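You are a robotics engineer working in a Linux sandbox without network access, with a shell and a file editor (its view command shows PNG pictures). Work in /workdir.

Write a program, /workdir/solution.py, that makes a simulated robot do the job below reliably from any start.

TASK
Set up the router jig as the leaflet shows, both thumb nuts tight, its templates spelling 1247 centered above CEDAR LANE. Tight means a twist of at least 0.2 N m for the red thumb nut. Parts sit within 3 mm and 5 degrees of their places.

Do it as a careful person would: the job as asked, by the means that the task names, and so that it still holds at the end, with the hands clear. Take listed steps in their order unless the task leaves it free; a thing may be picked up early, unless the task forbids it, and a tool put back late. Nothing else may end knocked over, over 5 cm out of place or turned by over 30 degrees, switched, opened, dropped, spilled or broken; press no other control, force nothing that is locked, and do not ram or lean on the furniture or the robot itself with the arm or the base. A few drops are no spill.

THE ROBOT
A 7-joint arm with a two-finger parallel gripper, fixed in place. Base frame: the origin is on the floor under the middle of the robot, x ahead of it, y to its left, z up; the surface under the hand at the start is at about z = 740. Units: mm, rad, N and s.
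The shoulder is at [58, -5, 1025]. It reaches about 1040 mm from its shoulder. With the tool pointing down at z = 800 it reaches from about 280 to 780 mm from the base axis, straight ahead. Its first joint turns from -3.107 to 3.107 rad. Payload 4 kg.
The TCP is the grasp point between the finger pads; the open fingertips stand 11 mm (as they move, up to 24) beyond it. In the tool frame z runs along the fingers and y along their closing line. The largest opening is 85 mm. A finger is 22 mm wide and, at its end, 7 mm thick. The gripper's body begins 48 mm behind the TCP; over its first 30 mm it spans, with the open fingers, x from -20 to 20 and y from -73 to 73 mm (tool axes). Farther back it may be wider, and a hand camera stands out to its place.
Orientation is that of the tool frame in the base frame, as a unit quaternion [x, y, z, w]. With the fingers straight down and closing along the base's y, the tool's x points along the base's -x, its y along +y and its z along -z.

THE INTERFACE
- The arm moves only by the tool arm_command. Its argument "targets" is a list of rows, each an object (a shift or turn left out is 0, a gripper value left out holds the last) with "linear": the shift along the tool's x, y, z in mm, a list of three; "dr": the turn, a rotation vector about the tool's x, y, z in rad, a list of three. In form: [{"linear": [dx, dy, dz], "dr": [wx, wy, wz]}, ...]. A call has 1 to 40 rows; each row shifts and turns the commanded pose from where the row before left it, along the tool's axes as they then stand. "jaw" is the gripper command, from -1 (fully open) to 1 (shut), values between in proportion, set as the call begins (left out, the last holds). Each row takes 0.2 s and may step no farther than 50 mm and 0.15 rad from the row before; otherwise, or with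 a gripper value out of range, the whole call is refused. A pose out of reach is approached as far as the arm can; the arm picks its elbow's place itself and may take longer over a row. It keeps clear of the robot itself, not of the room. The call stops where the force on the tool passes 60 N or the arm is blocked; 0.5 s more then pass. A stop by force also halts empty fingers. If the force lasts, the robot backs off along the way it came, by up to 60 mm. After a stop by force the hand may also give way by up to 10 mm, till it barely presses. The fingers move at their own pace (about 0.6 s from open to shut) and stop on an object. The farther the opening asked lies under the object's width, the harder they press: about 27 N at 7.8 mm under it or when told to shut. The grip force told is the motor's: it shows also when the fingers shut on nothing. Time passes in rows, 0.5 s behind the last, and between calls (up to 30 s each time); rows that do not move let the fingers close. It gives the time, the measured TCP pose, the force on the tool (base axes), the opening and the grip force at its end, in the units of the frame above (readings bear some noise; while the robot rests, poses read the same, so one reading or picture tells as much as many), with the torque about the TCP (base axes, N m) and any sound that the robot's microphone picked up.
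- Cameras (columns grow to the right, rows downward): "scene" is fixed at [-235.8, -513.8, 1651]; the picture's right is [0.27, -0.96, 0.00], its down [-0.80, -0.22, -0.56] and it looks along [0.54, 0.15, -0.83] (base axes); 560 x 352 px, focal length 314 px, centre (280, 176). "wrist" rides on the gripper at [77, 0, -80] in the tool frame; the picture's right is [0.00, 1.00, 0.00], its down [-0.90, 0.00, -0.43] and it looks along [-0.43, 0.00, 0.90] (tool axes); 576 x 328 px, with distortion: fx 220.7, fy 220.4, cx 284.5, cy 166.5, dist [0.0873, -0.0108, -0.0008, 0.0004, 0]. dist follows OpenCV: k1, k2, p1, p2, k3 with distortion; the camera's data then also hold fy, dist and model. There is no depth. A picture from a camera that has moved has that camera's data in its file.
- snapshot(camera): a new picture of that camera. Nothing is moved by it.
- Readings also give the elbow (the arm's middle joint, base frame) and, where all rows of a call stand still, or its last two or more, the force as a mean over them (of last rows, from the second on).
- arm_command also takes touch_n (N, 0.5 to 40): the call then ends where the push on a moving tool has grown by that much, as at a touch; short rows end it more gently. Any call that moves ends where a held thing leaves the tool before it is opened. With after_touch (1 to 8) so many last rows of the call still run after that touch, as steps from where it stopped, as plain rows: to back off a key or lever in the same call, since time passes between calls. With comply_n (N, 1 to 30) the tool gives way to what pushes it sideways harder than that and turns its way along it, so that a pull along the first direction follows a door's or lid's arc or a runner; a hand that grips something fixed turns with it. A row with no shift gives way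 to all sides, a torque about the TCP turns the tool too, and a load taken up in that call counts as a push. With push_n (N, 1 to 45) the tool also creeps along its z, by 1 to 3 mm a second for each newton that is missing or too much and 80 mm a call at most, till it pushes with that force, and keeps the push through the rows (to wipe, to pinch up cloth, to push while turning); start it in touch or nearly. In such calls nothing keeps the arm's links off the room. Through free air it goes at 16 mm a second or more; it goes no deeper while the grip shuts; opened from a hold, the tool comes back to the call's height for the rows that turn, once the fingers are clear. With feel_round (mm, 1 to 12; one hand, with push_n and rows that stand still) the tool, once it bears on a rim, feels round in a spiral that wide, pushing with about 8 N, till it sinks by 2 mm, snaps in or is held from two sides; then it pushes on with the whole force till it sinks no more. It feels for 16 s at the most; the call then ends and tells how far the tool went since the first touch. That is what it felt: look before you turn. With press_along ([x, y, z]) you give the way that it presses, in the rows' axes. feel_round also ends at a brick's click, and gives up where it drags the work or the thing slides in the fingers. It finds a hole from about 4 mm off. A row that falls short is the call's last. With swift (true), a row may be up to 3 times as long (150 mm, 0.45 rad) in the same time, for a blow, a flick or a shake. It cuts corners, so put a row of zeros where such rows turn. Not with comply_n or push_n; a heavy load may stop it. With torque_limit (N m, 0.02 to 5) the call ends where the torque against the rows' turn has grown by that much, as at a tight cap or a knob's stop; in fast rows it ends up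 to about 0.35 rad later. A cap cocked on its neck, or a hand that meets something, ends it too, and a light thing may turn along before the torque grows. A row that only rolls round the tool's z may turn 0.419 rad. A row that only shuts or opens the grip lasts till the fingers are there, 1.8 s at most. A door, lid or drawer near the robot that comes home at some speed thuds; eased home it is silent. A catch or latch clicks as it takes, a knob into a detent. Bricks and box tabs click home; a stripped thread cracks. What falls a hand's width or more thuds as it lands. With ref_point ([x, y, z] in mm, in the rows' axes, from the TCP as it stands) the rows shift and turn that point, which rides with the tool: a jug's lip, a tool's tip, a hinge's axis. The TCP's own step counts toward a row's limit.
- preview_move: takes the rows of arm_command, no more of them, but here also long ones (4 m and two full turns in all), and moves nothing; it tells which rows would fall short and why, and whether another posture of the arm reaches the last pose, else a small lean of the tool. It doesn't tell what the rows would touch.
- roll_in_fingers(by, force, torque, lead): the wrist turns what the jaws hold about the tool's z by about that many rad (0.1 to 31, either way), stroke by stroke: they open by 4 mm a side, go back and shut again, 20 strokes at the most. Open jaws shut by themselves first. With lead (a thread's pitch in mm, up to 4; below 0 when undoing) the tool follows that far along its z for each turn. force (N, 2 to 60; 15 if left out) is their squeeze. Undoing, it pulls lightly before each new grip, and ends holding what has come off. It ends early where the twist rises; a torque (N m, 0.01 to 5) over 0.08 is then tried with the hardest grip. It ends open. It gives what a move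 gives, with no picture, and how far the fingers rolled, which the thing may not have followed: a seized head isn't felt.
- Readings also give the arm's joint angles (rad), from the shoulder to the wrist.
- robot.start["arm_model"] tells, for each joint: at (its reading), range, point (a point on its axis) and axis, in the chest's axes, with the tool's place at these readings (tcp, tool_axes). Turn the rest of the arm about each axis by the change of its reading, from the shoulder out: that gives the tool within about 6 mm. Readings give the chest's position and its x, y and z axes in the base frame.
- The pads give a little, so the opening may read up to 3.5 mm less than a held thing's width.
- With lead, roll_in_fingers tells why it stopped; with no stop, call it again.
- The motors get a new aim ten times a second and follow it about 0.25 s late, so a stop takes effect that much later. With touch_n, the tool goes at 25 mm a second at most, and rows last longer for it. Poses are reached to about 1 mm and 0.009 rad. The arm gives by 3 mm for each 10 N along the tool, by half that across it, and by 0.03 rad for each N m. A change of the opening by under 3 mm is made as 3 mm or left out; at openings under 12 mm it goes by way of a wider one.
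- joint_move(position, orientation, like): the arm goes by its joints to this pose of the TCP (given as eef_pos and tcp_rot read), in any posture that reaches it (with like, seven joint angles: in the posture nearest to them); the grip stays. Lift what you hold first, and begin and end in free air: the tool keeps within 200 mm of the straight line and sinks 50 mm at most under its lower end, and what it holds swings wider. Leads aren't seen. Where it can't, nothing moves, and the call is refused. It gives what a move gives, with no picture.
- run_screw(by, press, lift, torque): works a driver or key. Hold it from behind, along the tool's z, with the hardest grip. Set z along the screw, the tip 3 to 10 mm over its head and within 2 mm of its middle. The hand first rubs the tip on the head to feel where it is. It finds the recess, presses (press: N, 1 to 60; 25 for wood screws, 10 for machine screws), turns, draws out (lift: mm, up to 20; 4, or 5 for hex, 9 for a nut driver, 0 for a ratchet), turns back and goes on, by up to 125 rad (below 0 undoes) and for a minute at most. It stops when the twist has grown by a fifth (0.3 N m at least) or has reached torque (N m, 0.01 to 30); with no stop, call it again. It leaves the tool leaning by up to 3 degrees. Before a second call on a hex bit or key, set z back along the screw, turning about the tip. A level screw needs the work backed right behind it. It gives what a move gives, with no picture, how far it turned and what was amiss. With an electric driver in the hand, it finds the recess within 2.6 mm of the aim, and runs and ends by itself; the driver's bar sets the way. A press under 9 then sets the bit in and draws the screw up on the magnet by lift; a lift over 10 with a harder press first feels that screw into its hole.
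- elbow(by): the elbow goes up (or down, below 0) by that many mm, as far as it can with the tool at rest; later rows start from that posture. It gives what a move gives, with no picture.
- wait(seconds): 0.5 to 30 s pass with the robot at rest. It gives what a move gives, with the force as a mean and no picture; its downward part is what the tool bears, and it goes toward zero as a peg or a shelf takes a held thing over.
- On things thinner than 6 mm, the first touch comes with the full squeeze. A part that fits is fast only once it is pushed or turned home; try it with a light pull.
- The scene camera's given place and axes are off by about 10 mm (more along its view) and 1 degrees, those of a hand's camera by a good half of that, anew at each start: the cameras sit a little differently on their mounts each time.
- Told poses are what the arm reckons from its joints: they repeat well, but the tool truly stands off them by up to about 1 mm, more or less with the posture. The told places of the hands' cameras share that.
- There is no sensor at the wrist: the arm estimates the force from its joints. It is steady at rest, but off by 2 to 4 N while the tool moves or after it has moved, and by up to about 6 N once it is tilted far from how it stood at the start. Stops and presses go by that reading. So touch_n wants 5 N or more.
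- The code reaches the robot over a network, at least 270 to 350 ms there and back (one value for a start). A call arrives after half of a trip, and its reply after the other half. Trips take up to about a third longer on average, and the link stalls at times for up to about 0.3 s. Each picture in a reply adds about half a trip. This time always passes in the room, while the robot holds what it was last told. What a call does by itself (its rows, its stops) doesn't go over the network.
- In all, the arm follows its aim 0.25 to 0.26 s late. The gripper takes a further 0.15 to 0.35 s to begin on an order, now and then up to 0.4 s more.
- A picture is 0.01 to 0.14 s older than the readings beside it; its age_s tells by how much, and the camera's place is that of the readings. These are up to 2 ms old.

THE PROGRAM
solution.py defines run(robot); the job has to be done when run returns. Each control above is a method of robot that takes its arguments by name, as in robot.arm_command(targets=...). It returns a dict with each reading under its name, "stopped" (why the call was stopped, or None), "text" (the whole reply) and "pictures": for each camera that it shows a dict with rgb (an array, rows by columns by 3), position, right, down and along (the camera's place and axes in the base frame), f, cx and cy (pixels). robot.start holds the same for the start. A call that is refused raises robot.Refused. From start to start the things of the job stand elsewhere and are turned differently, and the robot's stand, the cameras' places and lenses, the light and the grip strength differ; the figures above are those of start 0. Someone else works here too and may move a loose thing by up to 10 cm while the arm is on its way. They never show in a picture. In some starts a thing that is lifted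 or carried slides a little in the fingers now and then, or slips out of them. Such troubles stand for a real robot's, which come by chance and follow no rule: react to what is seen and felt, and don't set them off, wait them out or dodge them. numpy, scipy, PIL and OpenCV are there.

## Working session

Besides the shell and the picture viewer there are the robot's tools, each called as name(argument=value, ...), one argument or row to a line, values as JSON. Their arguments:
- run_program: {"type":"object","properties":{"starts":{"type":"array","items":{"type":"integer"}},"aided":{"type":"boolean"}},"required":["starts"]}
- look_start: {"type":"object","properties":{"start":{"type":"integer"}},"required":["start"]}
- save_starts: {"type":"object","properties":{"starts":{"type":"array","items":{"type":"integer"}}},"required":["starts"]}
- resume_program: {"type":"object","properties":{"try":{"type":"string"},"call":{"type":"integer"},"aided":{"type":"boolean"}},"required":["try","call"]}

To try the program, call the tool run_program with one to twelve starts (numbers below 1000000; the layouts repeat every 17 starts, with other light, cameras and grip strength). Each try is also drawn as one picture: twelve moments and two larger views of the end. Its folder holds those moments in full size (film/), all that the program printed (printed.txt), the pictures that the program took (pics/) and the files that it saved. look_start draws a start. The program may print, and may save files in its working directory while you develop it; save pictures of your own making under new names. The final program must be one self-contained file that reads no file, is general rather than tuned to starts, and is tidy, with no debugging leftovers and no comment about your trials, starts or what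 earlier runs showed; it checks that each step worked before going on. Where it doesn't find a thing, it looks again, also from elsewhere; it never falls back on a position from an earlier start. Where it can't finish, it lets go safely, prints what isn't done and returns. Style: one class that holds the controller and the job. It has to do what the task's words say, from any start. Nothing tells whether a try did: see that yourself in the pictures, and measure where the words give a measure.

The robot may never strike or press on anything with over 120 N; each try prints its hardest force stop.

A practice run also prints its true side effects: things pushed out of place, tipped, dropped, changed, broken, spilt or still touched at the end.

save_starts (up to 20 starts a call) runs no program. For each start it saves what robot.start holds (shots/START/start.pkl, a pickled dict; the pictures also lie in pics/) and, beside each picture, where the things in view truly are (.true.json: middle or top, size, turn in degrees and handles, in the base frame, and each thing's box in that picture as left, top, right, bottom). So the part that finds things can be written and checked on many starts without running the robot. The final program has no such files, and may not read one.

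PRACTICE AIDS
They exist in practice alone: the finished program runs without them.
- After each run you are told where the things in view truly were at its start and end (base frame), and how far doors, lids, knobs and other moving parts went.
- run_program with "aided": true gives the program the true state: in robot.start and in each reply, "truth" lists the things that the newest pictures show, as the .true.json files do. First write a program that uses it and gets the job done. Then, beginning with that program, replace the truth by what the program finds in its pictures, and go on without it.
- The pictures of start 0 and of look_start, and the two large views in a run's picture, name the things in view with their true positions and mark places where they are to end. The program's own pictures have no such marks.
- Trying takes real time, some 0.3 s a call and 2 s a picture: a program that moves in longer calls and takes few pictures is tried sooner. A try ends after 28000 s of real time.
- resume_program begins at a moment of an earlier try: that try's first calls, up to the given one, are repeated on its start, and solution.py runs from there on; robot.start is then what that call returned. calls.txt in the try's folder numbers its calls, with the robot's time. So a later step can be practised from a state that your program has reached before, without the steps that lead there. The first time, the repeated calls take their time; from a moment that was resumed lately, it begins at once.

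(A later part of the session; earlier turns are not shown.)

```bash
cd /workdir; cat src/c_vision.py
```

```text
    # ------------------------------------------------------------------------------------ pictures

    def view_of(self, picture, opening=None):
        """A picture with its lens and pose; one from the hand also knows the tool's pose and opening."""
        told = frame(picture["position"], squared_up([picture[k] for k in ("right", "down", "along")]))
        lens = (picture["f"], picture.get("fy", picture["f"]), picture["cx"], picture["cy"])
        image = cv2.GaussianBlur(np.minimum(np.asarray(picture["rgb"], np.float32) * self.balance, 255), (0, 0), 0.5)
        tool = None if opening is None else told @ inverse(self.mount)
        return Record(image=image, lens=lens, dist=picture.get("dist", np.zeros(5)), told=told, tool=tool,
                      opening=opening, stray=np.eye(4))

    def set_balance(self, view):
        """Take the commonest colour in a view, that of the bench, as grey from now on."""
        pixels = cv2.blur(view.image, (5, 5))[::4, ::4].reshape(-1, 3)
        hues = np.log(pixels[(pixels.min(1) > 20) & (pixels.max(1) < 245)])
        hues -= hues.mean(1, keepdims=True)
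        cast = np.zeros(3)
        for scale in np.geomspace(0.2, 0.04, 12):
            cast = np.average(hues, 0, np.exp(-0.5 * (norm(hues - cast) / scale) ** 2))
        balance = self.balance * np.exp(-cast)
        balance = np.float32(balance / balance.min())
        view.image, self.balance = np.minimum(view.image * balance / self.balance, 255), balance
        return view

    def eye(self, view):
        return view.told if view.tool is None else view.told @ self.mount_error @ view.stray

    def project(self, view, points, eye=None):
        local = carry(inverse(self.eye(view) if eye is None else eye), points)
        x, y = np.moveaxis(np.clip(local[..., :2] / np.maximum(local[..., 2:], 1e-3), -1.6, 1.6), -1, 0)
        k1, k2, p1, p2, k3 = view.dist
        fx, fy, cx, cy = view.lens
        r = x * x + y * y
        gain = 1 + r * (k1 + r * (k2 + r * k3))
        return np.stack([fx * (x * gain + 2 * p1 * x * y + p2 * (r + 2 * x * x)) + cx,
                         fy * (y * gain + p1 * (r + 2 * y * y) + 2 * p2 * x * y) + cy], -1)

    def in_sight(self, view, points):
        """Which points lie in the picture and are not hidden by the hand."""
        pixels = self.project(view, points)
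        seen = np.all((pixels > 2) & (pixels < np.array(view.image.shape[1::-1]) - 3), -1)
        if view.tool is not None:
            eye = (self.mount @ self.mount_error)[:3, 3]
            rays = (carry(inverse(view.tool), points) - eye + 1e-9).astype(np.float32)
            slack = 0.0 if self.calibrated else 8.0
            for low, high in hand_boxes(view.opening):
                a, b = (low - slack - eye) / rays, (high + slack - eye) / rays
                enter, leave = np.minimum(a, b).max(-1), np.maximum(a, b).min(-1)
                seen &= (enter > leave) | (enter > 1) | (leave < 0)
        return seen

    @staticmethod
    def sample(view, pixels):
        where = pixels.astype(np.float32).reshape(-1, pixels.shape[-2], 2)
        colours = cv2.remap(view.image, where, None, cv2.INTER_CUBIC, borderMode=cv2.BORDER_REPLICATE)
        return np.maximum(colours, 0).reshape(*pixels.shape[:-1], 3)

    def colours(self, view, points):
        """The colours that the view shows at a grid of points, and which of them are in sight."""
        return self.sample(view, self.project(view, points)), self.in_sight(view, points)

    # ------------------------------------------------------------------------------- fitting edges

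    def match_edges(self, kind, pose, view, reach):
        """Find a thing's edges within reach pixels of where the pose puts them.

        Gives each edge's offset in pixels, how far to trust it, and how a small twist of the thing or of
        the camera would move it.
        """
        def pixel(local):
            return self.project(view, carry(pose, local))

        form, to_eye = SHAPES[kind], inverse(self.eye(view)) @ pose
        edges = edges_in_view(kind, inverse(to_eye)[:3, 3], pose)
        for margin in (-1.5, 1.5):
            edges = edges[self.in_sight(view, carry(pose, edges[:, :3] + margin * edges[:, 3:6]))]
        if not len(edges):
            return np.zeros((0, 15))
        points, normals, sort = edges[:, :3], edges[:, 3:6], edges[:, 6]
        centres = pixel(points)
        slopes = np.stack([pixel(points + 0.01 * axis) - centres for axis in np.eye(3)], -1) / 0.01
        along = np.einsum("nij,nj->ni", slopes, np.cross((0, 0, 1.0), normals))
        along /= np.maximum(norm(along), 1e-9)[:, None]
        across = along[:, ::-1] * (1, -1)
        across *= np.sign(np.einsum("ni,nij,nj->n", across, slopes, normals))[:, None]
        gains = np.einsum("ni,nij->nj", across, slopes)

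        # Where the wall below a rim shows, the top stands out by being brighter; a sliver of wall blurs the edge.
        wall = np.where((sort == RIM) & (points[:, 2] == 0), -gains[:, 2] * form.thick, 0)
        peg_tint = form.tint if on_edge(pose) and kind in RAILS else np.array(form.peg_tint)
        tint = np.select([(sort == PEG)[:, None, None], ((sort == HOLE) | (wall > 3))[:, None, None]],
                         [peg_tint, form.wall_tint], form.tint)
        steps = np.arange(-reach - 1, reach + 1.01, 0.25)
        line = centres[:, None] + across[:, None] * steps[:, None]
        width = np.where(sort == RIM, 1.2, 0.4)[:, None, None] * along[:, None]
        profile = sum(self.sample(view, line + k * width) for k in (-1, 0, 1)) / 3
        fall = np.einsum("nsc,nkc->nsk", profile[:, :-4] - profile[:, 4:], tint).max(-1)
        steps = steps[2:-2]
        peaks = (fall[:, 1:-1] >= fall[:, :-2]) & (fall[:, 1:-1] > fall[:, 2:])
        merit = np.where(peaks, fall[:, 1:-1], 0) * np.exp(-0.5 * (steps[1:-1] / reach) ** 2)
        best, each = merit.argmax(1) + 1, np.arange(len(points))
        before, top, after = (fall[each, best + k] for k in (-1, 0, 1))
        offset = steps[best] + 0.125 * (before - after) / np.minimum(before - 2 * top + after, -1e-6)
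        strength = np.where(merit.max(1) > 1.0, top, 0.0)
        trust = strength ** 2 / (strength ** 2 + 36) * np.select([sort == HOLE, wall > 3, wall > 0.4], [20, 2, .2], 5)
        seen_gains = gains @ to_eye[:3, :3].T
        return np.c_[np.where(strength > 0, offset, 9.0), trust, sort, gains, np.cross(points, gains),
                     -seen_gains, -np.cross(carry(to_eye, points), seen_gains)]

    def fit(self, kind, pose, views, reaches=(5, 3, 2, 1.5), spread=(20, 20, 5, .3, .3, .5)):
        """Fit a thing to its edges in the views; spread is how far each of its six freedoms may be off.

        Each sort of edge may also seem swollen or shrunk. Gives the pose, the share of each sort of edge
        that agrees with it, as a score the share of the outline in the worst view, and the last linear system.
        """
        start, stiffness = pose, 1 / np.square([*spread, .3, .3, .3])
        for reach in reaches:
            matches = [self.match_edges(kind, pose, view, reach) for view in views]
            found = np.vstack(matches)
            if len(found) < 12:
                return Record(pose=pose, shares=np.zeros(3), score=0.0, sure=False, match=0.0)
            offset, trust, sorts = found[:, 0], found[:, 1], found[:, 2:3] == (RIM, HOLE, PEG)
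            slopes = np.c_[found[:, 3:9], sorts]
            gone = inverse(start) @ pose
            gone, step = np.r_[gone[:3, 3], turn_of(gone), 0, 0, 0], np.zeros(9)
            for scale in np.geomspace(reach, max(0.35, reach / 6), 6):
                weight = trust / (1 + ((offset - slopes @ step) / scale) ** 2) ** 2
                system = (slopes.T * weight) @ slopes + np.diag(stiffness)
                step = np.linalg.solve(system, (slopes.T * weight) @ offset - stiffness * gone)
            pose = pose @ frame(step[:3], step[3:6])
        rest = offset - slopes @ step
        agree, outline = np.abs(rest) < 0.7, sorts[:, RIM if SHAPES[kind].faces else PEG]
        sources = np.repeat(np.arange(len(views)), [len(match) for match in matches])
        outlines = [outline & (sources == k) for k in range(len(views))]
        scores = [agree[some].mean() for some in outlines if some.sum() > 9]
        shares, score = agree @ sorts.astype(float) / np.maximum(sorts.sum(0), 1), min(scores, default=0.0)
        return Record(pose=pose, shares=shares, score=score, sure=score > 0.45 or shares[HOLE] > 0.75,
                      match=np.mean(np.exp(-2 * rest ** 2)), rest=rest, weight=weight, slopes=slopes,
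                      camera_slopes=found[:, 9:], system=system, sources=sources)

    def fit_nut(self, middle, views):
        """Fit a nut that stands, leans or lies on its rim."""
        lies = [(0, 0), *product((np.pi / 4, np.pi / 2), np.arange(8) * np.pi / 4)]
        fits = [self.fit("thumb nut", flat(*middle, yaw) @ frame(turn=(0, tilt, 0)) @ flat(z=THICK / 2), views,
                         (10, 6, 4, 3, 2, 1.5), (20, 20, 10, .2, .2, .01)) for tilt, yaw in lies]
        return max(fits, key=lambda fitted: fitted.match + 0.05 * fitted.pose[2, 2])

    def on_its_head(self, pose, views):
        """Whether a nut that seems to stand shows a collar, which is lit otherwise than the shoulder round it."""
        rings = carry(pose, [ring((0, 0), radius, 24)[0] for radius in (5.7, 10.3)])
        light = np.log([self.colours(view, rings)[0].sum(-1) + 10 for view in views])
        return pose[2, 2] > 0.85 and np.abs(light[:, 0] - light[:, 1]).mean() > 0.2

    def measure(self, kind, pose, views):
        """Fit a part that lies by itself; it is taken to lie level unless a slope fits clearly better."""
        reaches, even, margin = (8, 6, 4, 3, 2, 1.5), flat(*pose[:3, 3], yaw_of(pose)), 0.05
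        if kind == "thumb nut":
            rough = self.fit_nut(carry(pose, (0, 0, -THICK / 2)), views)
            margin += 0.15 * (pose[2, 3] > self.jig[2, 3] + STUD_TOP)  # a stud in its hole is misleading
        else:
            starts = [(pose, .2)] + [(even @ roll, .0003) for roll in ROLLS]
            rough = max((self.fit(kind, start, views, reaches, (20, 20, 10, free, .2, .3)) for start, free in starts),
                        key=lambda fitted: fitted.match)
        pose, level = levelled(kind, rough.pose)
        sloped = self.fit(kind, pose, views, (2, 1.5), (5, 5, 5, *np.where(level[::-1], .0003, .1), .1))
        even = self.fit(kind, even, views, reaches, (20, 20, 10, .0003, .0003, .3))
        fitted = sloped if sloped.match > even.match + margin else even
        if kind == "thumb nut" and self.on_its_head(fitted.pose, views):
            fitted.pose = fitted.pose @ frame((0, 0, -NUT_HEIGHT), (np.pi, 0, 0))
        return fitted

    def recount(self, kind, fitted, views):
        """Put a rail's fit right if its holes show that one of its pins has been taken for another."""
        for count in (-1, 1, -2, 2) if kind in RAILS and fitted.shares[HOLE] < 0.7 else ():
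            shifted = self.fit(kind, fitted.pose @ flat(count * PIN_PITCH), views, spread=(20, 2, 2, .1, .1, .1))
            if shifted.shares[HOLE] > max(0.7, fitted.shares[HOLE] + 0.25) and shifted.match > fitted.match - 0.02:
                return self.measure(kind, shifted.pose, views)
        return fitted

    # ------------------------------------------------------------------------------- finding parts

    def plan_view(self, view, height, pixel=1.0):
        """The level plane at that height as the view shows it: its points, colours and what is in sight."""
        eye = self.eye(view)
        above = eye[2, 3] - height
        middle = eye[:2, 3] + eye[:2, 2] * 0.5 * above
        span = np.arange(-1.25 * above, 1.25 * above, pixel)
        points = grid(middle[0] + span, middle[1] + span, height)
        seen = self.in_sight(view, points[::3, ::3]).astype(np.uint8)
        seen = cv2.erode(np.kron(seen, np.ones((3, 3), np.uint8))[:len(span), :len(span)], np.ones((5, 5)))
        return Record(points=points, image=self.sample(view, self.project(view, points)), seen=seen > 0)

    @staticmethod
    def find_holes(kind, plan, least):
        """Round dark spots that may be holes in such a part."""
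        smooth, radius = cv2.GaussianBlur(plan.image, (0, 0), 0.8), SHAPES[kind].bore
        light = lightness(kind, smooth) + 6
        shifts = np.round(ring((0, 0), radius + 1.7, 8)[0][:, :2]).astype(int)
        around = np.sort([np.roll(light, shift, (0, 1)) for shift in shifts], 0)[1]
        depth = np.where(plan.seen, 1 - cv2.GaussianBlur(light, (0, 0), radius / 2.5) / around, 0)
        rows, columns = np.nonzero((depth > least) & (depth == cv2.dilate(depth, np.ones((7, 7)))))
        colours = np.median([smooth[(rows + r) % len(light), (columns + c) % len(light)] for r, c in shifts], 0)
        return plan.points[rows, columns][has_colour(kind, colours.reshape(-1, 3))]

    @staticmethod
    def hole_pairs(spots, kind, slack):
        """The level poses that put a part's two end holes on two of the spots."""
        first, last = np.array(SHAPES[kind].holes, float)[[0, -1]]
        gaps = norm(spots[:, None] - spots[None])
        own = np.arctan2(*(last - first)[::-1])
        return [flat(*(spots[i] + spots[j]) / 2, np.arctan2(*(spots[j] - spots[i])[1::-1]) - own)
                for i, j in np.argwhere(np.triu(np.abs(gaps - norm(last - first)) < slack))]

    def colour_share(self, kind, pose, views):
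        """How much of a line along a part's top has the part's colour in the views."""
        reach = SHAPES[kind].size[0] / 2 - 3
        line = carry(pose, grid(np.linspace(-reach, reach, 40), [16.0 * (kind in TEMPLATES)]))
        right = np.concatenate([has_colour(kind, colours[seen]) for colours, seen in
                                (self.colours(view, line) for view in views)])
        return right.sum() / max(len(right), 1)

    def signs_of(self, kind):
        if kind == "back":
            return [sign for sign in GLYPHS if sign in self.lost]
        return [sign for sign in GLYPHS if sign.isdigit() == (kind == "digit")]

    def read_glyph(self, kind, pose, view):
        """The sign on a template: how well it matches, the sign, and the template's upright pose."""
        colours, seen = self.colours(view, carry(pose, FACE_POINTS * (-1 if kind == "back" else 1, 1, 1)))
        if seen.mean() < 0.7:
            return 0.0, None, pose
        light = lightness(kind, colours)
        face = (light / (cv2.blur(cv2.dilate(light, np.ones((13, 13))), (13, 13)) + 1))[seen]
        face = (face - face.mean()) / (face.std() + 1e-6)
        readings = [(float(np.mean(face * (model[seen] - model[seen].mean())) / model[seen].std()), sign, pose @ turn)
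                    for sign in self.signs_of(kind)
                    for model, turn in ((FACES[sign], np.eye(4)), (FACES[sign][::-1, ::-1], HALF_TURN))]
        return max(readings, key=lambda reading: reading[0])

    def find_templates(self, view, plan):
        found = []
        for kind in filter(self.signs_of, TEMPLATES):
            guesses = [self.read_glyph(kind, pose, view)
                       for pose in self.hole_pairs(self.find_holes(kind, plan, 0.15), kind, 8)]
            for (match, _, guess), tilt in product(sorted(guesses, key=lambda guess: -guess[0]), (0, .35, -.35)):
                if match > 0.3 + abs(tilt) / 2 and all(norm(guess[:2, 3] - other.pose[:2, 3]) > 25 for other in found):
                    fitted = self.fit(kind, guess @ frame(turn=(0, tilt, 0)), [view], (4, 4, 3, 2, 1.5),
                                      (20, 20, 12, .3, .3, .5))
                    match, sign, pose = self.read_glyph(kind, fitted.pose, view)
                    if match > 0.75 and fitted.score > 0.4:
                        found.append(Record(kind=kind, sign=sign, pose=pose, score=match, view=view))
        return found

    def find_strips(self, kinds, views, plans):
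        """The rails or clamp bars in the views, found by their end holes and tried by their edges."""
        form, spots = SHAPES[kinds[0]], []
        for view, plan in zip(views, plans):
            spots += [Record(place=place, view=view, off=norm(place - self.eye(view)[:3, 3]))
                      for place in self.find_holes(kinds[0], plan, 0.3)]
        spots = [spot for spot in spots if not any(other.off < spot.off and other.view is not spot.view
                                                   and norm(other.place - spot.place) < 6 for other in spots)]
        found, reach = [], form.holes[-1][0]
        for guess in self.hole_pairs(np.reshape([spot.place for spot in spots], (-1, 3)), kinds[0], reach / 6):
            ends = [min(spots, key=lambda spot: norm(spot.place - end)).view
                    for end in carry(guess, [(-reach, 0, 0), (reach, 0, 0)])]
            ends = ends[:1] if ends[0] is ends[1] else ends
            if self.colour_share(kinds[0], guess, ends) < 0.8:
                continue
            for kind in kinds:
                fitted = self.fit(kind, guess, ends, (5, 4, 3, 2, 1.5), (20, 20, 20, .1, .15, .5))
                if kind == "clamp bar" and fitted.shares[HOLE] > 0.6:
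                    fitted = self.measure(kind, fitted.pose, ends)
                least = (.5, .65, .4) if kind in RAILS else (.7, .85, 0)
                if np.all(np.r_[fitted.score, fitted.shares[HOLE:]] >= least):
                    found.append(Record(kind=kind, sign=None, pose=fitted.pose, score=fitted.shares.sum()))
        return found

    def dark_patches(self, view):
        """The poses of clamp bars that would fill the dark, grey patches on the bench, whole or cut off."""
        plan, poses = self.plan_view(view, self.table + THICK), []
        grey, light = has_colour("clamp bar", plan.image) & plan.seen, plan.image.max(-1)
        for share in (0.45, 0.65) if grey.any() else ():
            dark = np.uint8(grey & (light < share * np.percentile(light[grey], 80)))
            dark = cv2.morphologyEx(dark, cv2.MORPH_OPEN, np.ones((5, 5)))
            for outline in cv2.findContours(dark, cv2.RETR_LIST, cv2.CHAIN_APPROX_SIMPLE)[0]:
                middle, size, angle = cv2.minAreaRect(outline)
                if 80 < max(size) < 185 and 19 < min(size) < 38 and cv2.contourArea(outline) > 0.7 * np.prod(size):
                    patch = flat(*plan.points[0, 0] + (*middle, 0), np.radians(angle + 90 * (size[0] < size[1])))
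                    poses += [patch @ flat(end * (SHAPES["clamp bar"].size[0] - max(size)) / 2) for end in (-1, 1)]
        return poses

    def find_dark_bar(self, views):
        """The best find of a bar on the bare bench, where its holes are faint; as a list."""
        fits = [self.measure("clamp bar", pose, [view]) for view in views for pose in self.dark_patches(view)]
        for fitted in sorted(fits, key=lambda fitted: -fitted.shares.sum()):
            bar = Record(kind="clamp bar", sign=None, pose=fitted.pose)
            x, y, z = carry(inverse(self.jig), bar.pose[:3, 3])
            in_the_open = (abs(x) > 260 or y > 110) and 5 < z + JIG_HEIGHT < 24  # by jig and rack, shadows mislead
            if in_the_open and fitted.score > 0.9 and fitted.shares[HOLE] > 0.55:
                if not any(self.alike(bar, other) for other in self.loose):
                    return [bar]
        return []

    def pin_rows(self, view, near):
        """The likeliest rows of pins in a view that lie about as the pose does; their spacing tells their height."""
        plan, way, eye = self.plan_view(view, self.jig[2, 3]), near[:2, 0], self.eye(view)[:3, 3]
        smooth = cv2.GaussianBlur(plan.image, (0, 0), 1.0)
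        before, after = (smooth - np.roll(smooth, np.round(side * way[::-1]).astype(int), (0, 1)) for side in (-6, 6))
        speck = np.sqrt(np.maximum(before * after, 0).sum(-1)) * plan.seen
        spots = np.argwhere((speck > 6) & (speck == cv2.dilate(speck, np.ones((9, 9)))))[:, ::-1]
        steps = (spots[None] - spots[:, None]) / 4
        i, k = np.nonzero((np.abs(norm(steps) / PIN_PITCH - 1) < 0.17) & (steps @ way > 0.93 * norm(steps)))
        counts = np.add.outer(np.arange(-5, 1), np.arange(19) / 2)[..., None]
        rows = (spots[i, None, None] + counts * steps[i, k, None, None]).reshape(-1, 19, 2)
        x, y = np.clip(rows + 0.5, 0, len(speck) - 1).astype(int).T
        strength, poses = np.log(cv2.dilate(speck, np.ones((5, 5)))[y, x] + 3), []
        for row in rows[np.argsort(-np.tanh(strength[::2] - np.median(strength[1::2], 0)).mean(0))[:300]]:
            middle, step = plan.points[0, 0] + (*row[9], 0), row[2] - row[0]
            pose = flat(*eye + (middle - eye) * PIN_PITCH / norm(step), np.arctan2(step[1], step[0]))
            if norm((inverse(near) @ pose)[:2, 3] / (100, 200)) < 1:
                poses += [pose] * all(norm((inverse(other) @ pose)[1:3, 3] / (1, 3)) > 6 for other in poses)
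        return poses[:5]

    def find_fallen_rail(self, part, views):
        """Near where a rail was, the best find of one that has rolled but shows a row of pins; as a list."""
        def best(starts):
            return max((self.fit(part.kind, start, views, (4, 3, 2, 1.5), (10, 10, 10, .3, .1, .1))
                        for start in starts), key=lambda fitted: fitted.match)

        found = []
        for row in (row for view in views for row in self.pin_rows(view, part.pose)):
            rough = best(row @ frame(turn=(roll, 0, 0)) @ flat(0, -y, -PIN_HEIGHT / 2)
                         for roll, y in product(np.arange(-4, 5) * 0.45, set(SHAPES[part.kind].pegs[:, 1])))
            fitted = best(rough.pose @ flat(count * PIN_PITCH) for count in range(-2, 3))
            rail = Record(kind=part.kind, sign=None, pose=fitted.pose, score=fitted.match)
            resting = corners_of(rail)[:, 2].min() < self.jig[2, 3] + DOWEL_TOP
            if rail.score > 0.45 and resting and gap(rail.pose, part.pose) > 4:
                found += [rail] * (not any(self.alike(rail, other) for other in self.loose + self.placed))
        return sorted(found, key=lambda rail: -rail.score)[:1]

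    def find_nuts(self, view, plan):
        mask = np.uint8(has_colour("thumb nut", plan.image) & plan.seen)
        _, _, boxes, middles = cv2.connectedComponentsWithStats(cv2.morphologyEx(mask, cv2.MORPH_OPEN, np.ones((5, 5))))
        found = []
        for box, middle in zip(boxes[1:], middles[1:]):
            if 250 < box[4] < 1500:
                fitted = self.fit_nut(plan.points[0, 0] + (*middle, 0), [view])
                if fitted.score > 0.6:
                    found.append(Record(kind="thumb nut", sign=None, pose=fitted.pose, score=fitted.match))
        return found

    def find_parts(self, views, levels):
        """The parts in the views whose tops lie near one of the levels, the best find for each."""
        found, kept = [], []
        for level in levels:
            plans = [self.plan_view(view, level) for view in views]
            if self.count(self.placed, RAILS) < 3:
                found += self.find_strips(RAILS, views, plans)
            for view, plan in zip(views, plans):
                found += self.find_templates(view, plan) + self.find_nuts(view, plan)
                found += self.find_strips(("clamp bar",), [view], [plan])
        for part in sorted(found, key=lambda part: -part.score):
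            if 5 < part.pose[2, 3] - self.table < 90 and not any(self.alike(part, other) for other in kept):
                kept.append(Record(kind=part.kind, sign=part.sign, pose=levelled(part.kind, part.pose)[0]))
        return kept

    @staticmethod
    def alike(part, other):
        """Whether two finds may be of one thing."""
        kin = any(part.kind in kinds and other.kind in kinds for kinds in (RAILS, TEMPLATES, [part.kind]))
        offset, depth = carry(inverse(other.pose), part.pose[:3, 3]), 8 if part.kind in RAILS else 30
        return kin and np.all(np.abs(offset) < (*np.divide(SHAPES[other.kind].size, 2) + 2, depth))

    @staticmethod
    def count(parts, kinds):
        return sum(part.kind in kinds for part in parts)

    def find_bed(self, view):
        """The bed's rough pose and how well it matches: a broad board of light wood on a green base."""
        span = np.arange(-1000, 1000, 5.0)
        colours, seen = self.colours(view, grid(span, span, TABLE_Z + JIG_HEIGHT))
        red, green, blue = np.moveaxis(colours * seen[..., None], -1, 0)
        wood = np.clip((red - blue) / np.median(view.image) - 0.2, 0, 0.3) / 0.3 * (green > 0.55 * red)
        base = np.clip((green - red) / (green + red + 10) - 0.04, 0, 0.06) / 0.06
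        near = np.hypot(*np.meshgrid(span, span)) < 850
        best = (-1.0, None)
        for yaw in np.radians(np.arange(0, 180, 3)):
            x, y = np.abs(np.moveaxis(carry(flat(yaw=-yaw), grid(span[148:253], span[148:253])), -1, 0))[:2]
            board, beside = (x < 222) & (y < 70), (x < 240) & (y < 105) & ((x > 228) | (y > 80))
            board, beside = (np.float32(mask / mask.sum()) for mask in (board, beside))
            match = (cv2.filter2D(wood, -1, board - beside) + cv2.filter2D(base, -1, beside)) * near
            row, column = np.unravel_index(match.argmax(), match.shape)
            if match[row, column] > best[0]:
                best = (match[row, column], flat(span[column], span[row], TABLE_Z + JIG_HEIGHT, yaw))
        match, pose = best
        return match, pose if pose[:2, 1] @ pose[:2, 3] > 0 else pose @ HALF_TURN

    # --------------------------------------------------------------------- calibrating the camera

    def calibrate(self, views):
        """Find how the hand camera truly sits, from templates that are seen from several sides."""
        groups = []
        for view in views:
            for part in self.find_templates(view, self.plan_view(view, self.table + MAT_HEIGHT + THICK)):
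                group = next((g for g in groups if g[0].sign == part.sign and gap(g[0].pose, part.pose) < 55), None)
                groups.append([part]) if group is None else group.append(part)
        groups = [group for group in groups if len(group) > 2]
        if len(groups) < 4:
            raise Failed("too few templates are in sight to calibrate the camera")
        in_camera = [[(part.view.told, carry(inverse(self.eye(part.view)), holes_of(part))) for part in group]
                     for group in groups]

        def scatter(error):
            mount_error = frame(error[:3], error[3:] / 200)
            places = [np.array([carry(told @ mount_error, holes) for told, holes in finds]) for finds in in_camera]
            return np.concatenate([(place - np.median(place, 0)).ravel() for place in places] + [error / 30])

        error = least_squares(scatter, np.zeros(6), loss="soft_l1").x
        firsts = [inverse(self.eye(group[0].view)) @ group[0].pose for group in groups]
        self.mount_error, self.calibrated = frame(error[:3], error[3:] / 200), True
        marks = [Record(kind=group[0].kind, pose=self.eye(group[0].view) @ first,
                        views=[part.view for part in group]) for group, first in zip(groups, firsts)]
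        self.refine_mount(marks, (6, 4, 3), (3, 2), (2, 1.5))
        self.table = np.median([mark.pose[2, 3] for mark in marks]) - MAT_HEIGHT - THICK
        return marks

    def refine_mount(self, marks, *rounds):
        """Fit the camera's mount and the marks' poses to all their edges at once.

        Each view may also stray a little by itself, as the arm never stands just where it reckons.
        """
        views = list({id(view): view for mark in marks for view in mark.views}.values())
        stiffness = 1 / np.square([10, 10, 10, .05, .05, .05] + [.2, .2, .2, .0006, .0006, .0006] * len(views))
        for reaches in rounds:
            strays = np.ravel([np.zeros(6)] + [np.r_[view.stray[:3, 3], turn_of(view.stray)] for view in views])
            system, pull = np.diag(stiffness), -stiffness * strays
            fits = [self.fit(mark.kind, mark.pose, mark.views, reaches) for mark in marks]
            for mark, fitted in zip(marks, fits):
                mark.pose = fitted.pose
                if fitted.score > 0.3:
                    shares = np.array([[True] + [view is other for other in views] for view in mark.views])
                    slopes = (shares[fitted.sources, :, None] * fitted.camera_slopes[:, None]).reshape(-1, len(pull))
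                    shared = (slopes.T * fitted.weight) @ fitted.slopes
                    system += (slopes.T * fitted.weight) @ slopes - shared @ np.linalg.solve(fitted.system, shared.T)
                    pull += (slopes.T * fitted.weight) @ fitted.rest
            steps = [frame(step[:3], step[3:]) for step in np.linalg.solve(system, pull).reshape(-1, 6)]
            self.mount_error = self.mount_error @ steps[0]
            for view, step in zip(views, steps[1:]):
                view.stray = view.stray @ step
        if np.median([fitted.shares[HOLE] for fitted in fits]) < 0.75:
            raise Failed("the views do not agree on how the camera sits")
```

```bash
cd /workdir; cat src/e_job.py
```

```text
    # --------------------------------------------------------------------------- choosing a grip

    def room(self, points, others):
        """The least distance from the points to the table, the bed and the other parts."""
        things = others + [Record(kind="bed", pose=self.jig)]
        return min(points[:, 2].min() - self.table + 3, *(distance_from(thing, points) for thing in things))

    def wrist_turn(self, tool, other):
        """How far the wrist turns between two poses of the tool."""
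        return abs(wrap(yaw_of(tool) - self.bearing(tool)[0]) - wrap(yaw_of(other) - self.bearing(other)[0]))

    def best_end(self, part, way, places, others):
        """Of the places, the handiest to which a grip can bring a part among the others, and its cost."""
        hold, options = inverse(uprighted(between_pads(inverse(way.hold), part.kind), part.kind)), []
        for place in places:
            tool = place @ hold
            swing = norm(turn_of(place @ inverse(part.pose))) if part.kind in RAILS else 0.0
            cost = 0.25 * self.wrist_turn(part.pose @ way.hold, tool) + 3 * swing
            options.append((cost + 0.2 * abs(wrap(yaw_of(tool) - self.bearing(tool)[0])), place, tool))
        for cost, place, tool in sorted(options, key=lambda option: option[0]):
            if self.within_reach(tool) and self.within_reach(nudged(tool, (0, 0, 40))):
                if self.room(carry(tool, hand_points(way.width + 7)), others) > 0.5:
                    return cost, place
        return DETOUR, None

    def plan(self, part, target):
        """Choose a grip, and the pose to bring the part to; none if it has to be set aside and taken anew."""
        places = [target @ flat(yaw=turn) for turn in like_turns(part.kind)]
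        others = [other for other in self.loose + self.placed if other is not part and gap(other.pose, part.pose) < 350]
        best = Record(cost=np.inf)
        for way in sorted(ways_to_grip(part), key=lambda way: way.cost):
            if way.cost > best.cost:
                break
            tool = part.pose @ way.hold
            failures = sum(3 if gap(tool, tried) + 15 * norm(tool[:3, 2] - tried[:3, 2]) < 4 else 1
                           for tried in self.blocked if gap(tool, tried) < 30 and abs(tool[:3, 1] @ tried[:3, 1]) > 0.9)
            way.cost += (0.8 * (GRIP_DEPTH - way.depth) + 0.25 * self.wrist_turn(self.aim, tool)
                         + 0.2 * self.overhang(tool @ frame((0, 0, -HOVER)), way.opening) + 5 * failures)
            if way.cost > best.cost or way.depth < 3:
                continue
            way.cost += 3 * max(0.0, 2 - self.room(carry(tool, hand_points(way.opening)), others))
            if way.cost < best.cost and self.within_reach(tool) and self.within_reach(tool @ frame((0, 0, -HOVER))):
                extra, way.target = (0.0, None) if way.aside else self.best_end(part, way, places, self.placed)
                way.cost += extra + 4 * max(0.0, 0.25 - self.posture(tool)[1])
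                best = min(best, way, key=lambda option: option.cost)
        if best.cost == np.inf:
            raise Failed("the arm does not reach it")
        return best

    # ---------------------------------------------------------------------------- handling a part

    def find(self, step):
        """The nearest loose part for a step; if none is known the bench is searched, and again from elsewhere."""
        def known():
            return [part for part in self.loose if (part.sign or part.kind) == (step.sign or step.kind)]

        views, stops = [], [(x, y + shift, -20, height, heading)
                            for shift, height, heading in ((0, FAR, np.pi / 2), (-40, 200, 0))
                            for y, way in ((-150, 1), (30, -1), (-280, 1)) for x in way * np.linspace(-480, 480, 9)]
        while stops and not known():
            self.lost.add(step.sign or step.kind)
            with suppress(*self.troubles):
                views = views[-4 * (step.kind in RAILS) or len(views):] + [self.look_over(*stops.pop(0))]
                self.note(views)
        return min(known(), key=lambda part: gap(part.pose, self.jig @ step.place), default=None)

    def shows(self, part, fitted, view):
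        """Whether it is the part that has been fitted."""
        if part.kind == "clamp bar":  # any long edge may pass for one of its own
            return fitted.sure and fitted.shares[HOLE] > 0.3
        return fitted.sure and (not part.sign or self.read_glyph(part.kind, fitted.pose, view)[1] == part.sign)

    def locate(self, part):
        """Measure a loose part from two sides, and its neighbours with it; if it is gone, see where it has got to."""
        for height, turn in ((NEAR, 0), (NEAR + 30, np.pi / 2)):
            views = self.look_twice(part, height, turn)
            fitted = self.recount(part.kind, self.measure(part.kind, part.pose, views), views)
            if self.shows(part, fitted, views[-1]):
                part.pose = fitted.pose
                self.note(views, part.pose[2, 3])
                self.loose = [other for other in self.loose
                              if not (self.alike(other, part) and other.sign == part.sign)] + [part]
                return
        self.loose = [other for other in self.loose if other is not part]
        self.look_around(part)
        raise Failed("it is no longer where it was")

    def check_place(self, step):
        """See whether a part has fallen onto its pegs, which fill its holes and so hide it from a search."""
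        part = Record(kind=step.kind, sign=step.sign, pose=self.jig @ step.place)
        if step.kind != "thumb nut" and not any(self.alike(other, part) for other in self.loose):
            views = self.look_twice(part, NEAR)
            fitted = self.measure(part.kind, part.pose, views)
            part.pose = fitted.pose
            if self.shows(part, fitted, views[-1]) and self.colour_share(part.kind, part.pose, views) > 0.8:
                self.loose.append(part)

    def approach(self, part, way):
        """Bring the open fingers round a part, after a last look at it."""
        self.travel(part.pose @ way.hold @ frame((0, 0, -HOVER)), way.opening)
        view = self.snapshot()
        fitted = self.fit(part.kind, part.pose, [view], (6, 4, 3, 2, 1.5), (5, 5, .03, .0003, .0003, .1))
        if self.shows(part, fitted, view):
            part.pose = part.pose if on_edge(part.pose) else fitted.pose
        elif part is not self.doubted:
            self.doubted = part
            raise Failed("it is not seen under the hand")
        grasp = part.pose @ way.hold
        met = self.follow(between(self.aim, grasp @ frame((0, 0, -THICK - PIN_HEIGHT)), 15), touch_n=2 * TOUCH)
        rest = between(self.aim, nudged(self.aim, grasp[:3, 3] - self.tool()[:3, 3]), 3)
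        if met or self.follow(rest, touch_n=TOUCH):
            short = gap(self.tool(), grasp)
            self.follow(between(self.aim, self.aim @ frame((0, 0, -2))))
            if short > min(3.0, way.depth - 2):
                raise Failed("the fingers met something")

    def pick(self, part, way):
        """Grip the part round which the fingers stand, and lift it a little."""
        self.set_opening(0)
        if not -4 < self.state["width"] - way.width < (7 if way.aside else 2.5):
            self.set_opening(way.opening)
            raise Failed("the fingers did not close on it")
        grip = between_pads(inverse(self.tool()) @ part.pose, part.kind)
        self.held = Record(kind=part.kind, sign=part.sign, grip=grip, way=way)
        self.loose = [other for other in self.loose if other is not part]
        if not way.aside:
            self.vacated.append(flat(*part.pose[:3, 3], yaw_of(part.pose)))
        self.move(between(self.aim, nudged(self.aim, (0, 0, 15)), 5))

    def in_hand(self):
        """The held part, where it is now."""
        return Record(kind=self.held.kind, sign=self.held.sign, pose=self.tool() @ self.held.grip)

    def holding(self):
        return self.state["width"] > self.held.way.width - 4

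    def check_grip(self):
        """See how the held part lies in the fingers; it can pivot and slide in them, but not upward."""
        if not self.holding():
            raise Failed("it slipped out of the fingers")
        held, view = self.held, self.snapshot()
        for sag in (2, .01):
            spread = (1, .5, sag / 3, .0003, .05, .0003) if held.kind == "thumb nut" else (3, .5, sag, .0003, .05, .005)
            fitted = self.fit(held.kind, view.tool @ held.grip, [view], (8, 5, 3, 2, 1.5), spread)
            if fitted.pose[2, 3] < (view.tool @ held.grip)[2, 3] + 0.3:
                break
        if not fitted.sure:
            raise Failed("it is not seen in the fingers")
        held.grip = between_pads(inverse(view.tool) @ fitted.pose, held.kind, 0.5)

    def release(self):
        """Open the fingers and lift them off the part; gives the part."""
        part, width, self.held = self.in_hand(), self.held.way.width, None
        self.loose.append(part)
        self.set_opening(width + 7)
        self.move(between(self.aim, nudged(self.aim @ frame((0, 0, -20)), (0, 0, 20)), 10))
        return part

    def lower(self, depth):
        """Go down that far, or till something is touched."""
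        self.follow(between(self.aim, nudged(self.aim, (0, 0, -depth)), 2.5), touch_n=TOUCH)

    def set_aside(self):
        """Lay the held part down where a part has lain before and there is room, or else between the bed's posts."""
        held, others = self.held, self.loose + self.placed
        lanes = [(self.jig @ flat(0, y, THICK), 4) for y in (-42, -30)]
        for spot, margin in [(spot, 14) for spot in self.vacated] + lanes:
            margins = skin(BOXES[held.kind][0] + ((-margin, -margin, 5), (margin, margin, 0)), 4)
            places = [spot @ flat(yaw=turn) for turn in (like_turns(held.kind) if held.kind in RAILS else ANY_TURN)]
            places = [place for place in places if self.room(carry(place, margins), others) > 0
                      and (held.kind != "back" or self.can_turn_over(place, self.loose))]
            way = Record(hold=inverse(held.grip), width=held.way.width)
            place = self.best_end(self.in_hand(), way, places, others)[1]
            if place is not None:
                self.travel(place @ flat(z=20) @ inverse(uprighted(held.grip, held.kind)))
                self.lower(place[2, 3] + 20 - THICK - self.table)
                return self.release()
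        raise Failed("there is no room to put it down")

    def can_turn_over(self, pose, others):
        tools = [pose @ leaning(height, lean) for height, lean in product((10, 45), STROKE)]
        return all(self.within_reach(tool) and self.room(carry(tool, hand_points(64)), others + self.placed) > 2
                   for tool in tools)

    def turn_over(self, part):
        """Turn a template face up where it lies, in two strokes by way of its long edge."""
        self.locate(part)
        others = [other for other in self.loose if other is not part]
        spot = max((part.pose, part.pose @ HALF_TURN), key=lambda pose: self.can_turn_over(pose, others))
        breadth, length = SHAPES[part.kind].size
        way = Record(width=length, opening=length + 8, depth=GRIP_DEPTH, aside=True)
        for height in (THICK / 2, breadth / 2):
            self.travel(spot @ leaning(height + 30, STROKE[0]), way.opening)
            self.lower(30)
            self.pick(part, way)
            self.move(between(self.aim, spot @ leaning(40, STROKE[1])))
            self.lower(31)
            part = self.release()
        self.look_around(part)

    def draw_in(self):
        """Shift a part on which the fingers have little hold to a freer place close by, nearer the robot."""
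        part, others = self.in_hand(), self.loose + self.placed
        top = carry(part.pose, skin(BOXES[part.kind][0] * (1, 1, 0), 6)) - (0, 0, 15)

        def merit(shift):
            room = min(self.room(top + share * shift, others) for share in (0.5, 1))
            reached = self.within_reach(nudged(self.aim, shift))
            return min(room, 6) + 0.1 * shift @ self.inward(part.pose) + 50 * reached

        self.move(between(self.aim, nudged(self.aim, max(ring((0, 0), 40, 12)[0], key=merit)), 5))
        self.lower(self.in_hand().pose[2, 3] - THICK - self.table)
        self.release()

    def recover(self):
        """Put down what is still in the fingers, or see where it fell."""
        if not self.holding():
            part, self.held = self.in_hand(), None
            self.look_around(part)
        elif self.held.way.depth < FIRM_DEPTH:
            self.draw_in()
        elif self.held.kind == "back":
            self.turn_over(self.set_aside())
        else:
            self.set_aside()

    # ---------------------------------------------------------------------------- fitting the parts

    def line_up(self, target, entry):
        """Hold the part just over the pegs that it is to go on, whose tops are entry above its underside."""
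        over = target @ flat(z=entry + 5)
        self.travel(over @ inverse(self.held.grip))
        self.check_grip()
        self.settle(over @ inverse(self.held.grip), np.abs(SHAPES[self.held.kind].holes).max(), 0.35)

    def feel_round(self, width):
        """Press down lightly and feel about for a way in."""
        self.call("arm_command", targets=[{}] * 10, push_n=10, feel_round=width,
                  press_along=(-self.tool()[2, :3]).tolist())
        self.aim, self.jig_in_doubt = self.tool(), True

    def insert(self, target, entry, slack):
        """Lower the held part onto its pegs, feeling for them where it catches."""
        def left():
            return self.in_hand().pose[2, 3] - target[2, 3]

        self.line_up(target, entry)
        sunk, widths = np.inf, [2, 2, 3, 4]
        while widths:
            before = left()
            self.lower(before + 0.5) if sunk > 2 else self.feel_round(widths.pop(0))
            if left() > slack or not self.holding():
                self.check_grip()
            if left() < slack:
                return self.release()
            sunk = before - left()
        self.move(between(self.aim, target @ flat(z=entry + 20) @ inverse(self.held.grip), 3))
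        self.check_grip()
        raise Failed("it does not go onto its pegs")

    def sits(self, part, step, slack):
        """Whether a part is seen to lie the right way round with its holes on their pegs, and not too high."""
        holes = np.array([(*hole, 0) for hole in SHAPES[part.kind].holes])
        on_seat = inverse(self.jig @ step.place) @ part.pose
        offsets = [carry(on_seat @ flat(yaw=turn), holes) - holes for turn in like_turns(part.kind)]
        return part.pose[2, 2] > 0.9 and any(norm(offset[:, :2]).max() < step.play and -5 < offset[:, 2].min()
                                             and offset[:, 2].max() < slack + 1 for offset in offsets)

    def bring(self, step, slack):
        """Get a part onto its pegs, and look to see that it is; what goes wrong on the way is done over."""
        trouble = None
        for _ in range(20):
            try:
                if self.held:
                    self.recover()
                if self.jig_in_doubt:
                    self.check_jig()
                if trouble:
                    self.check_place(step)
                part = self.find(step)
                if part is None:
                    trouble = "it is nowhere to be seen"
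                    break
                self.locate(part)
                if part.kind == step.kind and self.sits(part, step, slack):
                    return part
                way = self.plan(part, self.jig @ step.place)
                self.blocked.append(part.pose @ way.hold)  # till it has worked
                self.approach(part, way)
                self.pick(part, way)
                self.blocked.pop()
                if way.target is not None:
                    self.insert(way.target, step.entry, slack)
            except self.troubles as reason:
                trouble = reason
                print(f"The {step.name} takes another try, as {reason}.")
        raise Failed(trouble or "it does not sit on its pegs")

    def turn_nut(self, nut):
        """Run a nut down its stud and give it a last twist with the hardest grip; gives whether it resisted."""
        width = 2 * NUT_RADIUS
        height = self.jig[2, 3] + RAIL_TOP + THICK + 4 + fingertip(width)
        grasp = flat(*nut.pose[:2, 3], height, self.bearing(nut.pose)[0]) @ FINGERS_DOWN
        self.travel(grasp, width + 12)
        self.jig_in_doubt = True
        for _ in range(4):
            self.settle(grasp, NUT_RADIUS, 0.5)
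            stopped = self.call("roll_in_fingers", by=15, lead=THREAD_PITCH, torque=TIGHT)
            self.aim = self.tool()
            grasp = frame(grasp[:3, 3], self.aim[:3, :3])
            if stopped:
                break
        self.set_opening(0)
        resisted = self.follow([self.aim @ flat(yaw=turn) for turn in np.arange(1, 13) * 0.04], torque_limit=0.25)
        self.set_opening(width + 12)
        self.move(between(self.aim, nudged(self.aim, (0, 0, 40)), 10))
        return any("torque" in reason or "N m" in reason for reason in (stopped, resisted) if reason)

    def screw_on(self, step):
        """Set a nut on its stud and turn it till it is tight and seen to be down on its bar."""
        tight = False
        for _ in range(5):
            nut = self.bring(step, THREAD_LENGTH + SLACK)
            if tight and self.sits(nut, step, SLACK):
                return nut
            with suppress(*self.troubles):
                tight = self.turn_nut(nut)
        raise Failed("it does not get tight")

    def install(self, step):
        step.part = self.screw_on(step) if step.kind == "thumb nut" else self.bring(step, SLACK)
        self.loose = [other for other in self.loose if other is not step.part]
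        self.placed.append(step.part)
        self.blocked = []

    # -------------------------------------------------------------------------------------- the job

    @staticmethod
    def steps():
        """The parts in the leaflet's order: each one's place, and how far its pegs stand above its underside."""
        def step(kind, x, y, z, peg_top, yaw=0.0, sign=None):
            return Record(kind=kind, sign=sign, name=f"{kind} {sign or ''}".strip(), place=flat(x, y, z, yaw),
                          entry=peg_top - z + SHAPES[kind].thick, play=6 if kind == "thumb nut" else 2, part=None)

        return ([step("wide rail", 0, 0, RAIL_TOP, STUD_TOP)]
                + [step("narrow rail", 0, y, RAIL_TOP, DOWEL_TOP) for y in (POST_Y, -POST_Y)]
                + [step("clamp bar", x, 0, RAIL_TOP + THICK, STUD_TOP, np.pi / 2) for x in (-POST_X, POST_X)]
                + [step("thumb nut", x, 0, RAIL_TOP + THICK + NUT_HEIGHT, STUD_TOP) for x in (-POST_X, POST_X)]
                + [step("digit" if sign.isdigit() else "letter", x, row * (POST_Y + PIN_Y) / 2, RAIL_TOP + THICK,
                        RAIL_TOP + THICK, sign=sign)
                   for word, row, first in WORDS for sign, x in zip(word, COLUMNS[first:])])

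    def check_all(self, steps):
        """Look over the templates once more; one that does not sit is done again."""
        views = [self.look_over(x, 0, RAIL_TOP, NEAR + 30, np.pi / 2) for x in (-140, -50, 50, 140)]
        for step in steps:
            if step.sign:
                nearest = sorted(views, key=lambda view: gap(self.eye(view), step.part.pose))[:2]
                fitted = self.measure(step.kind, step.part.pose, nearest)
                if not (fitted.sure and self.sits(Record(kind=step.kind, pose=fitted.pose), step, SLACK)):
                    self.placed = [other for other in self.placed if other is not step.part]
                    self.loose.append(step.part)
                    step.part = None
                    self.install(step)

    def stand_clear(self):
        """Put down whatever is held, and lift the hand away."""
        if self.held and self.holding():
            with suppress(*self.troubles):
                self.set_aside()
        if self.held and self.holding():
            with suppress(*self.troubles):
                self.lower(self.aim[2, 3] - self.table)
                self.release()
        self.follow(between(self.aim, nudged(self.aim, (0, 0, max(0.0, self.table + 220 - self.aim[2, 3])))))

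    def get_bearings(self):
        """Survey the bench, if need be again from other heights."""
        for rise in (0, 30):
            with suppress(*self.troubles):
                return self.survey(rise)
        return self.survey(-15)

    def work(self):
        steps = []
        try:
            self.get_bearings()
            steps = self.steps()
            for step in steps:
                self.install(step)
            self.check_all(steps)
        except self.troubles as trouble:
            left = ", ".join(step.name for step in steps if step.part is None)
            print(f"Stopped, as {trouble}. Not done: {left or ('the last check' if steps else 'the whole job')}.")
        else:
            print("The jig is set up: 1247 above CEDAR LANE, both nuts tight.")
        self.stand_clear()
```

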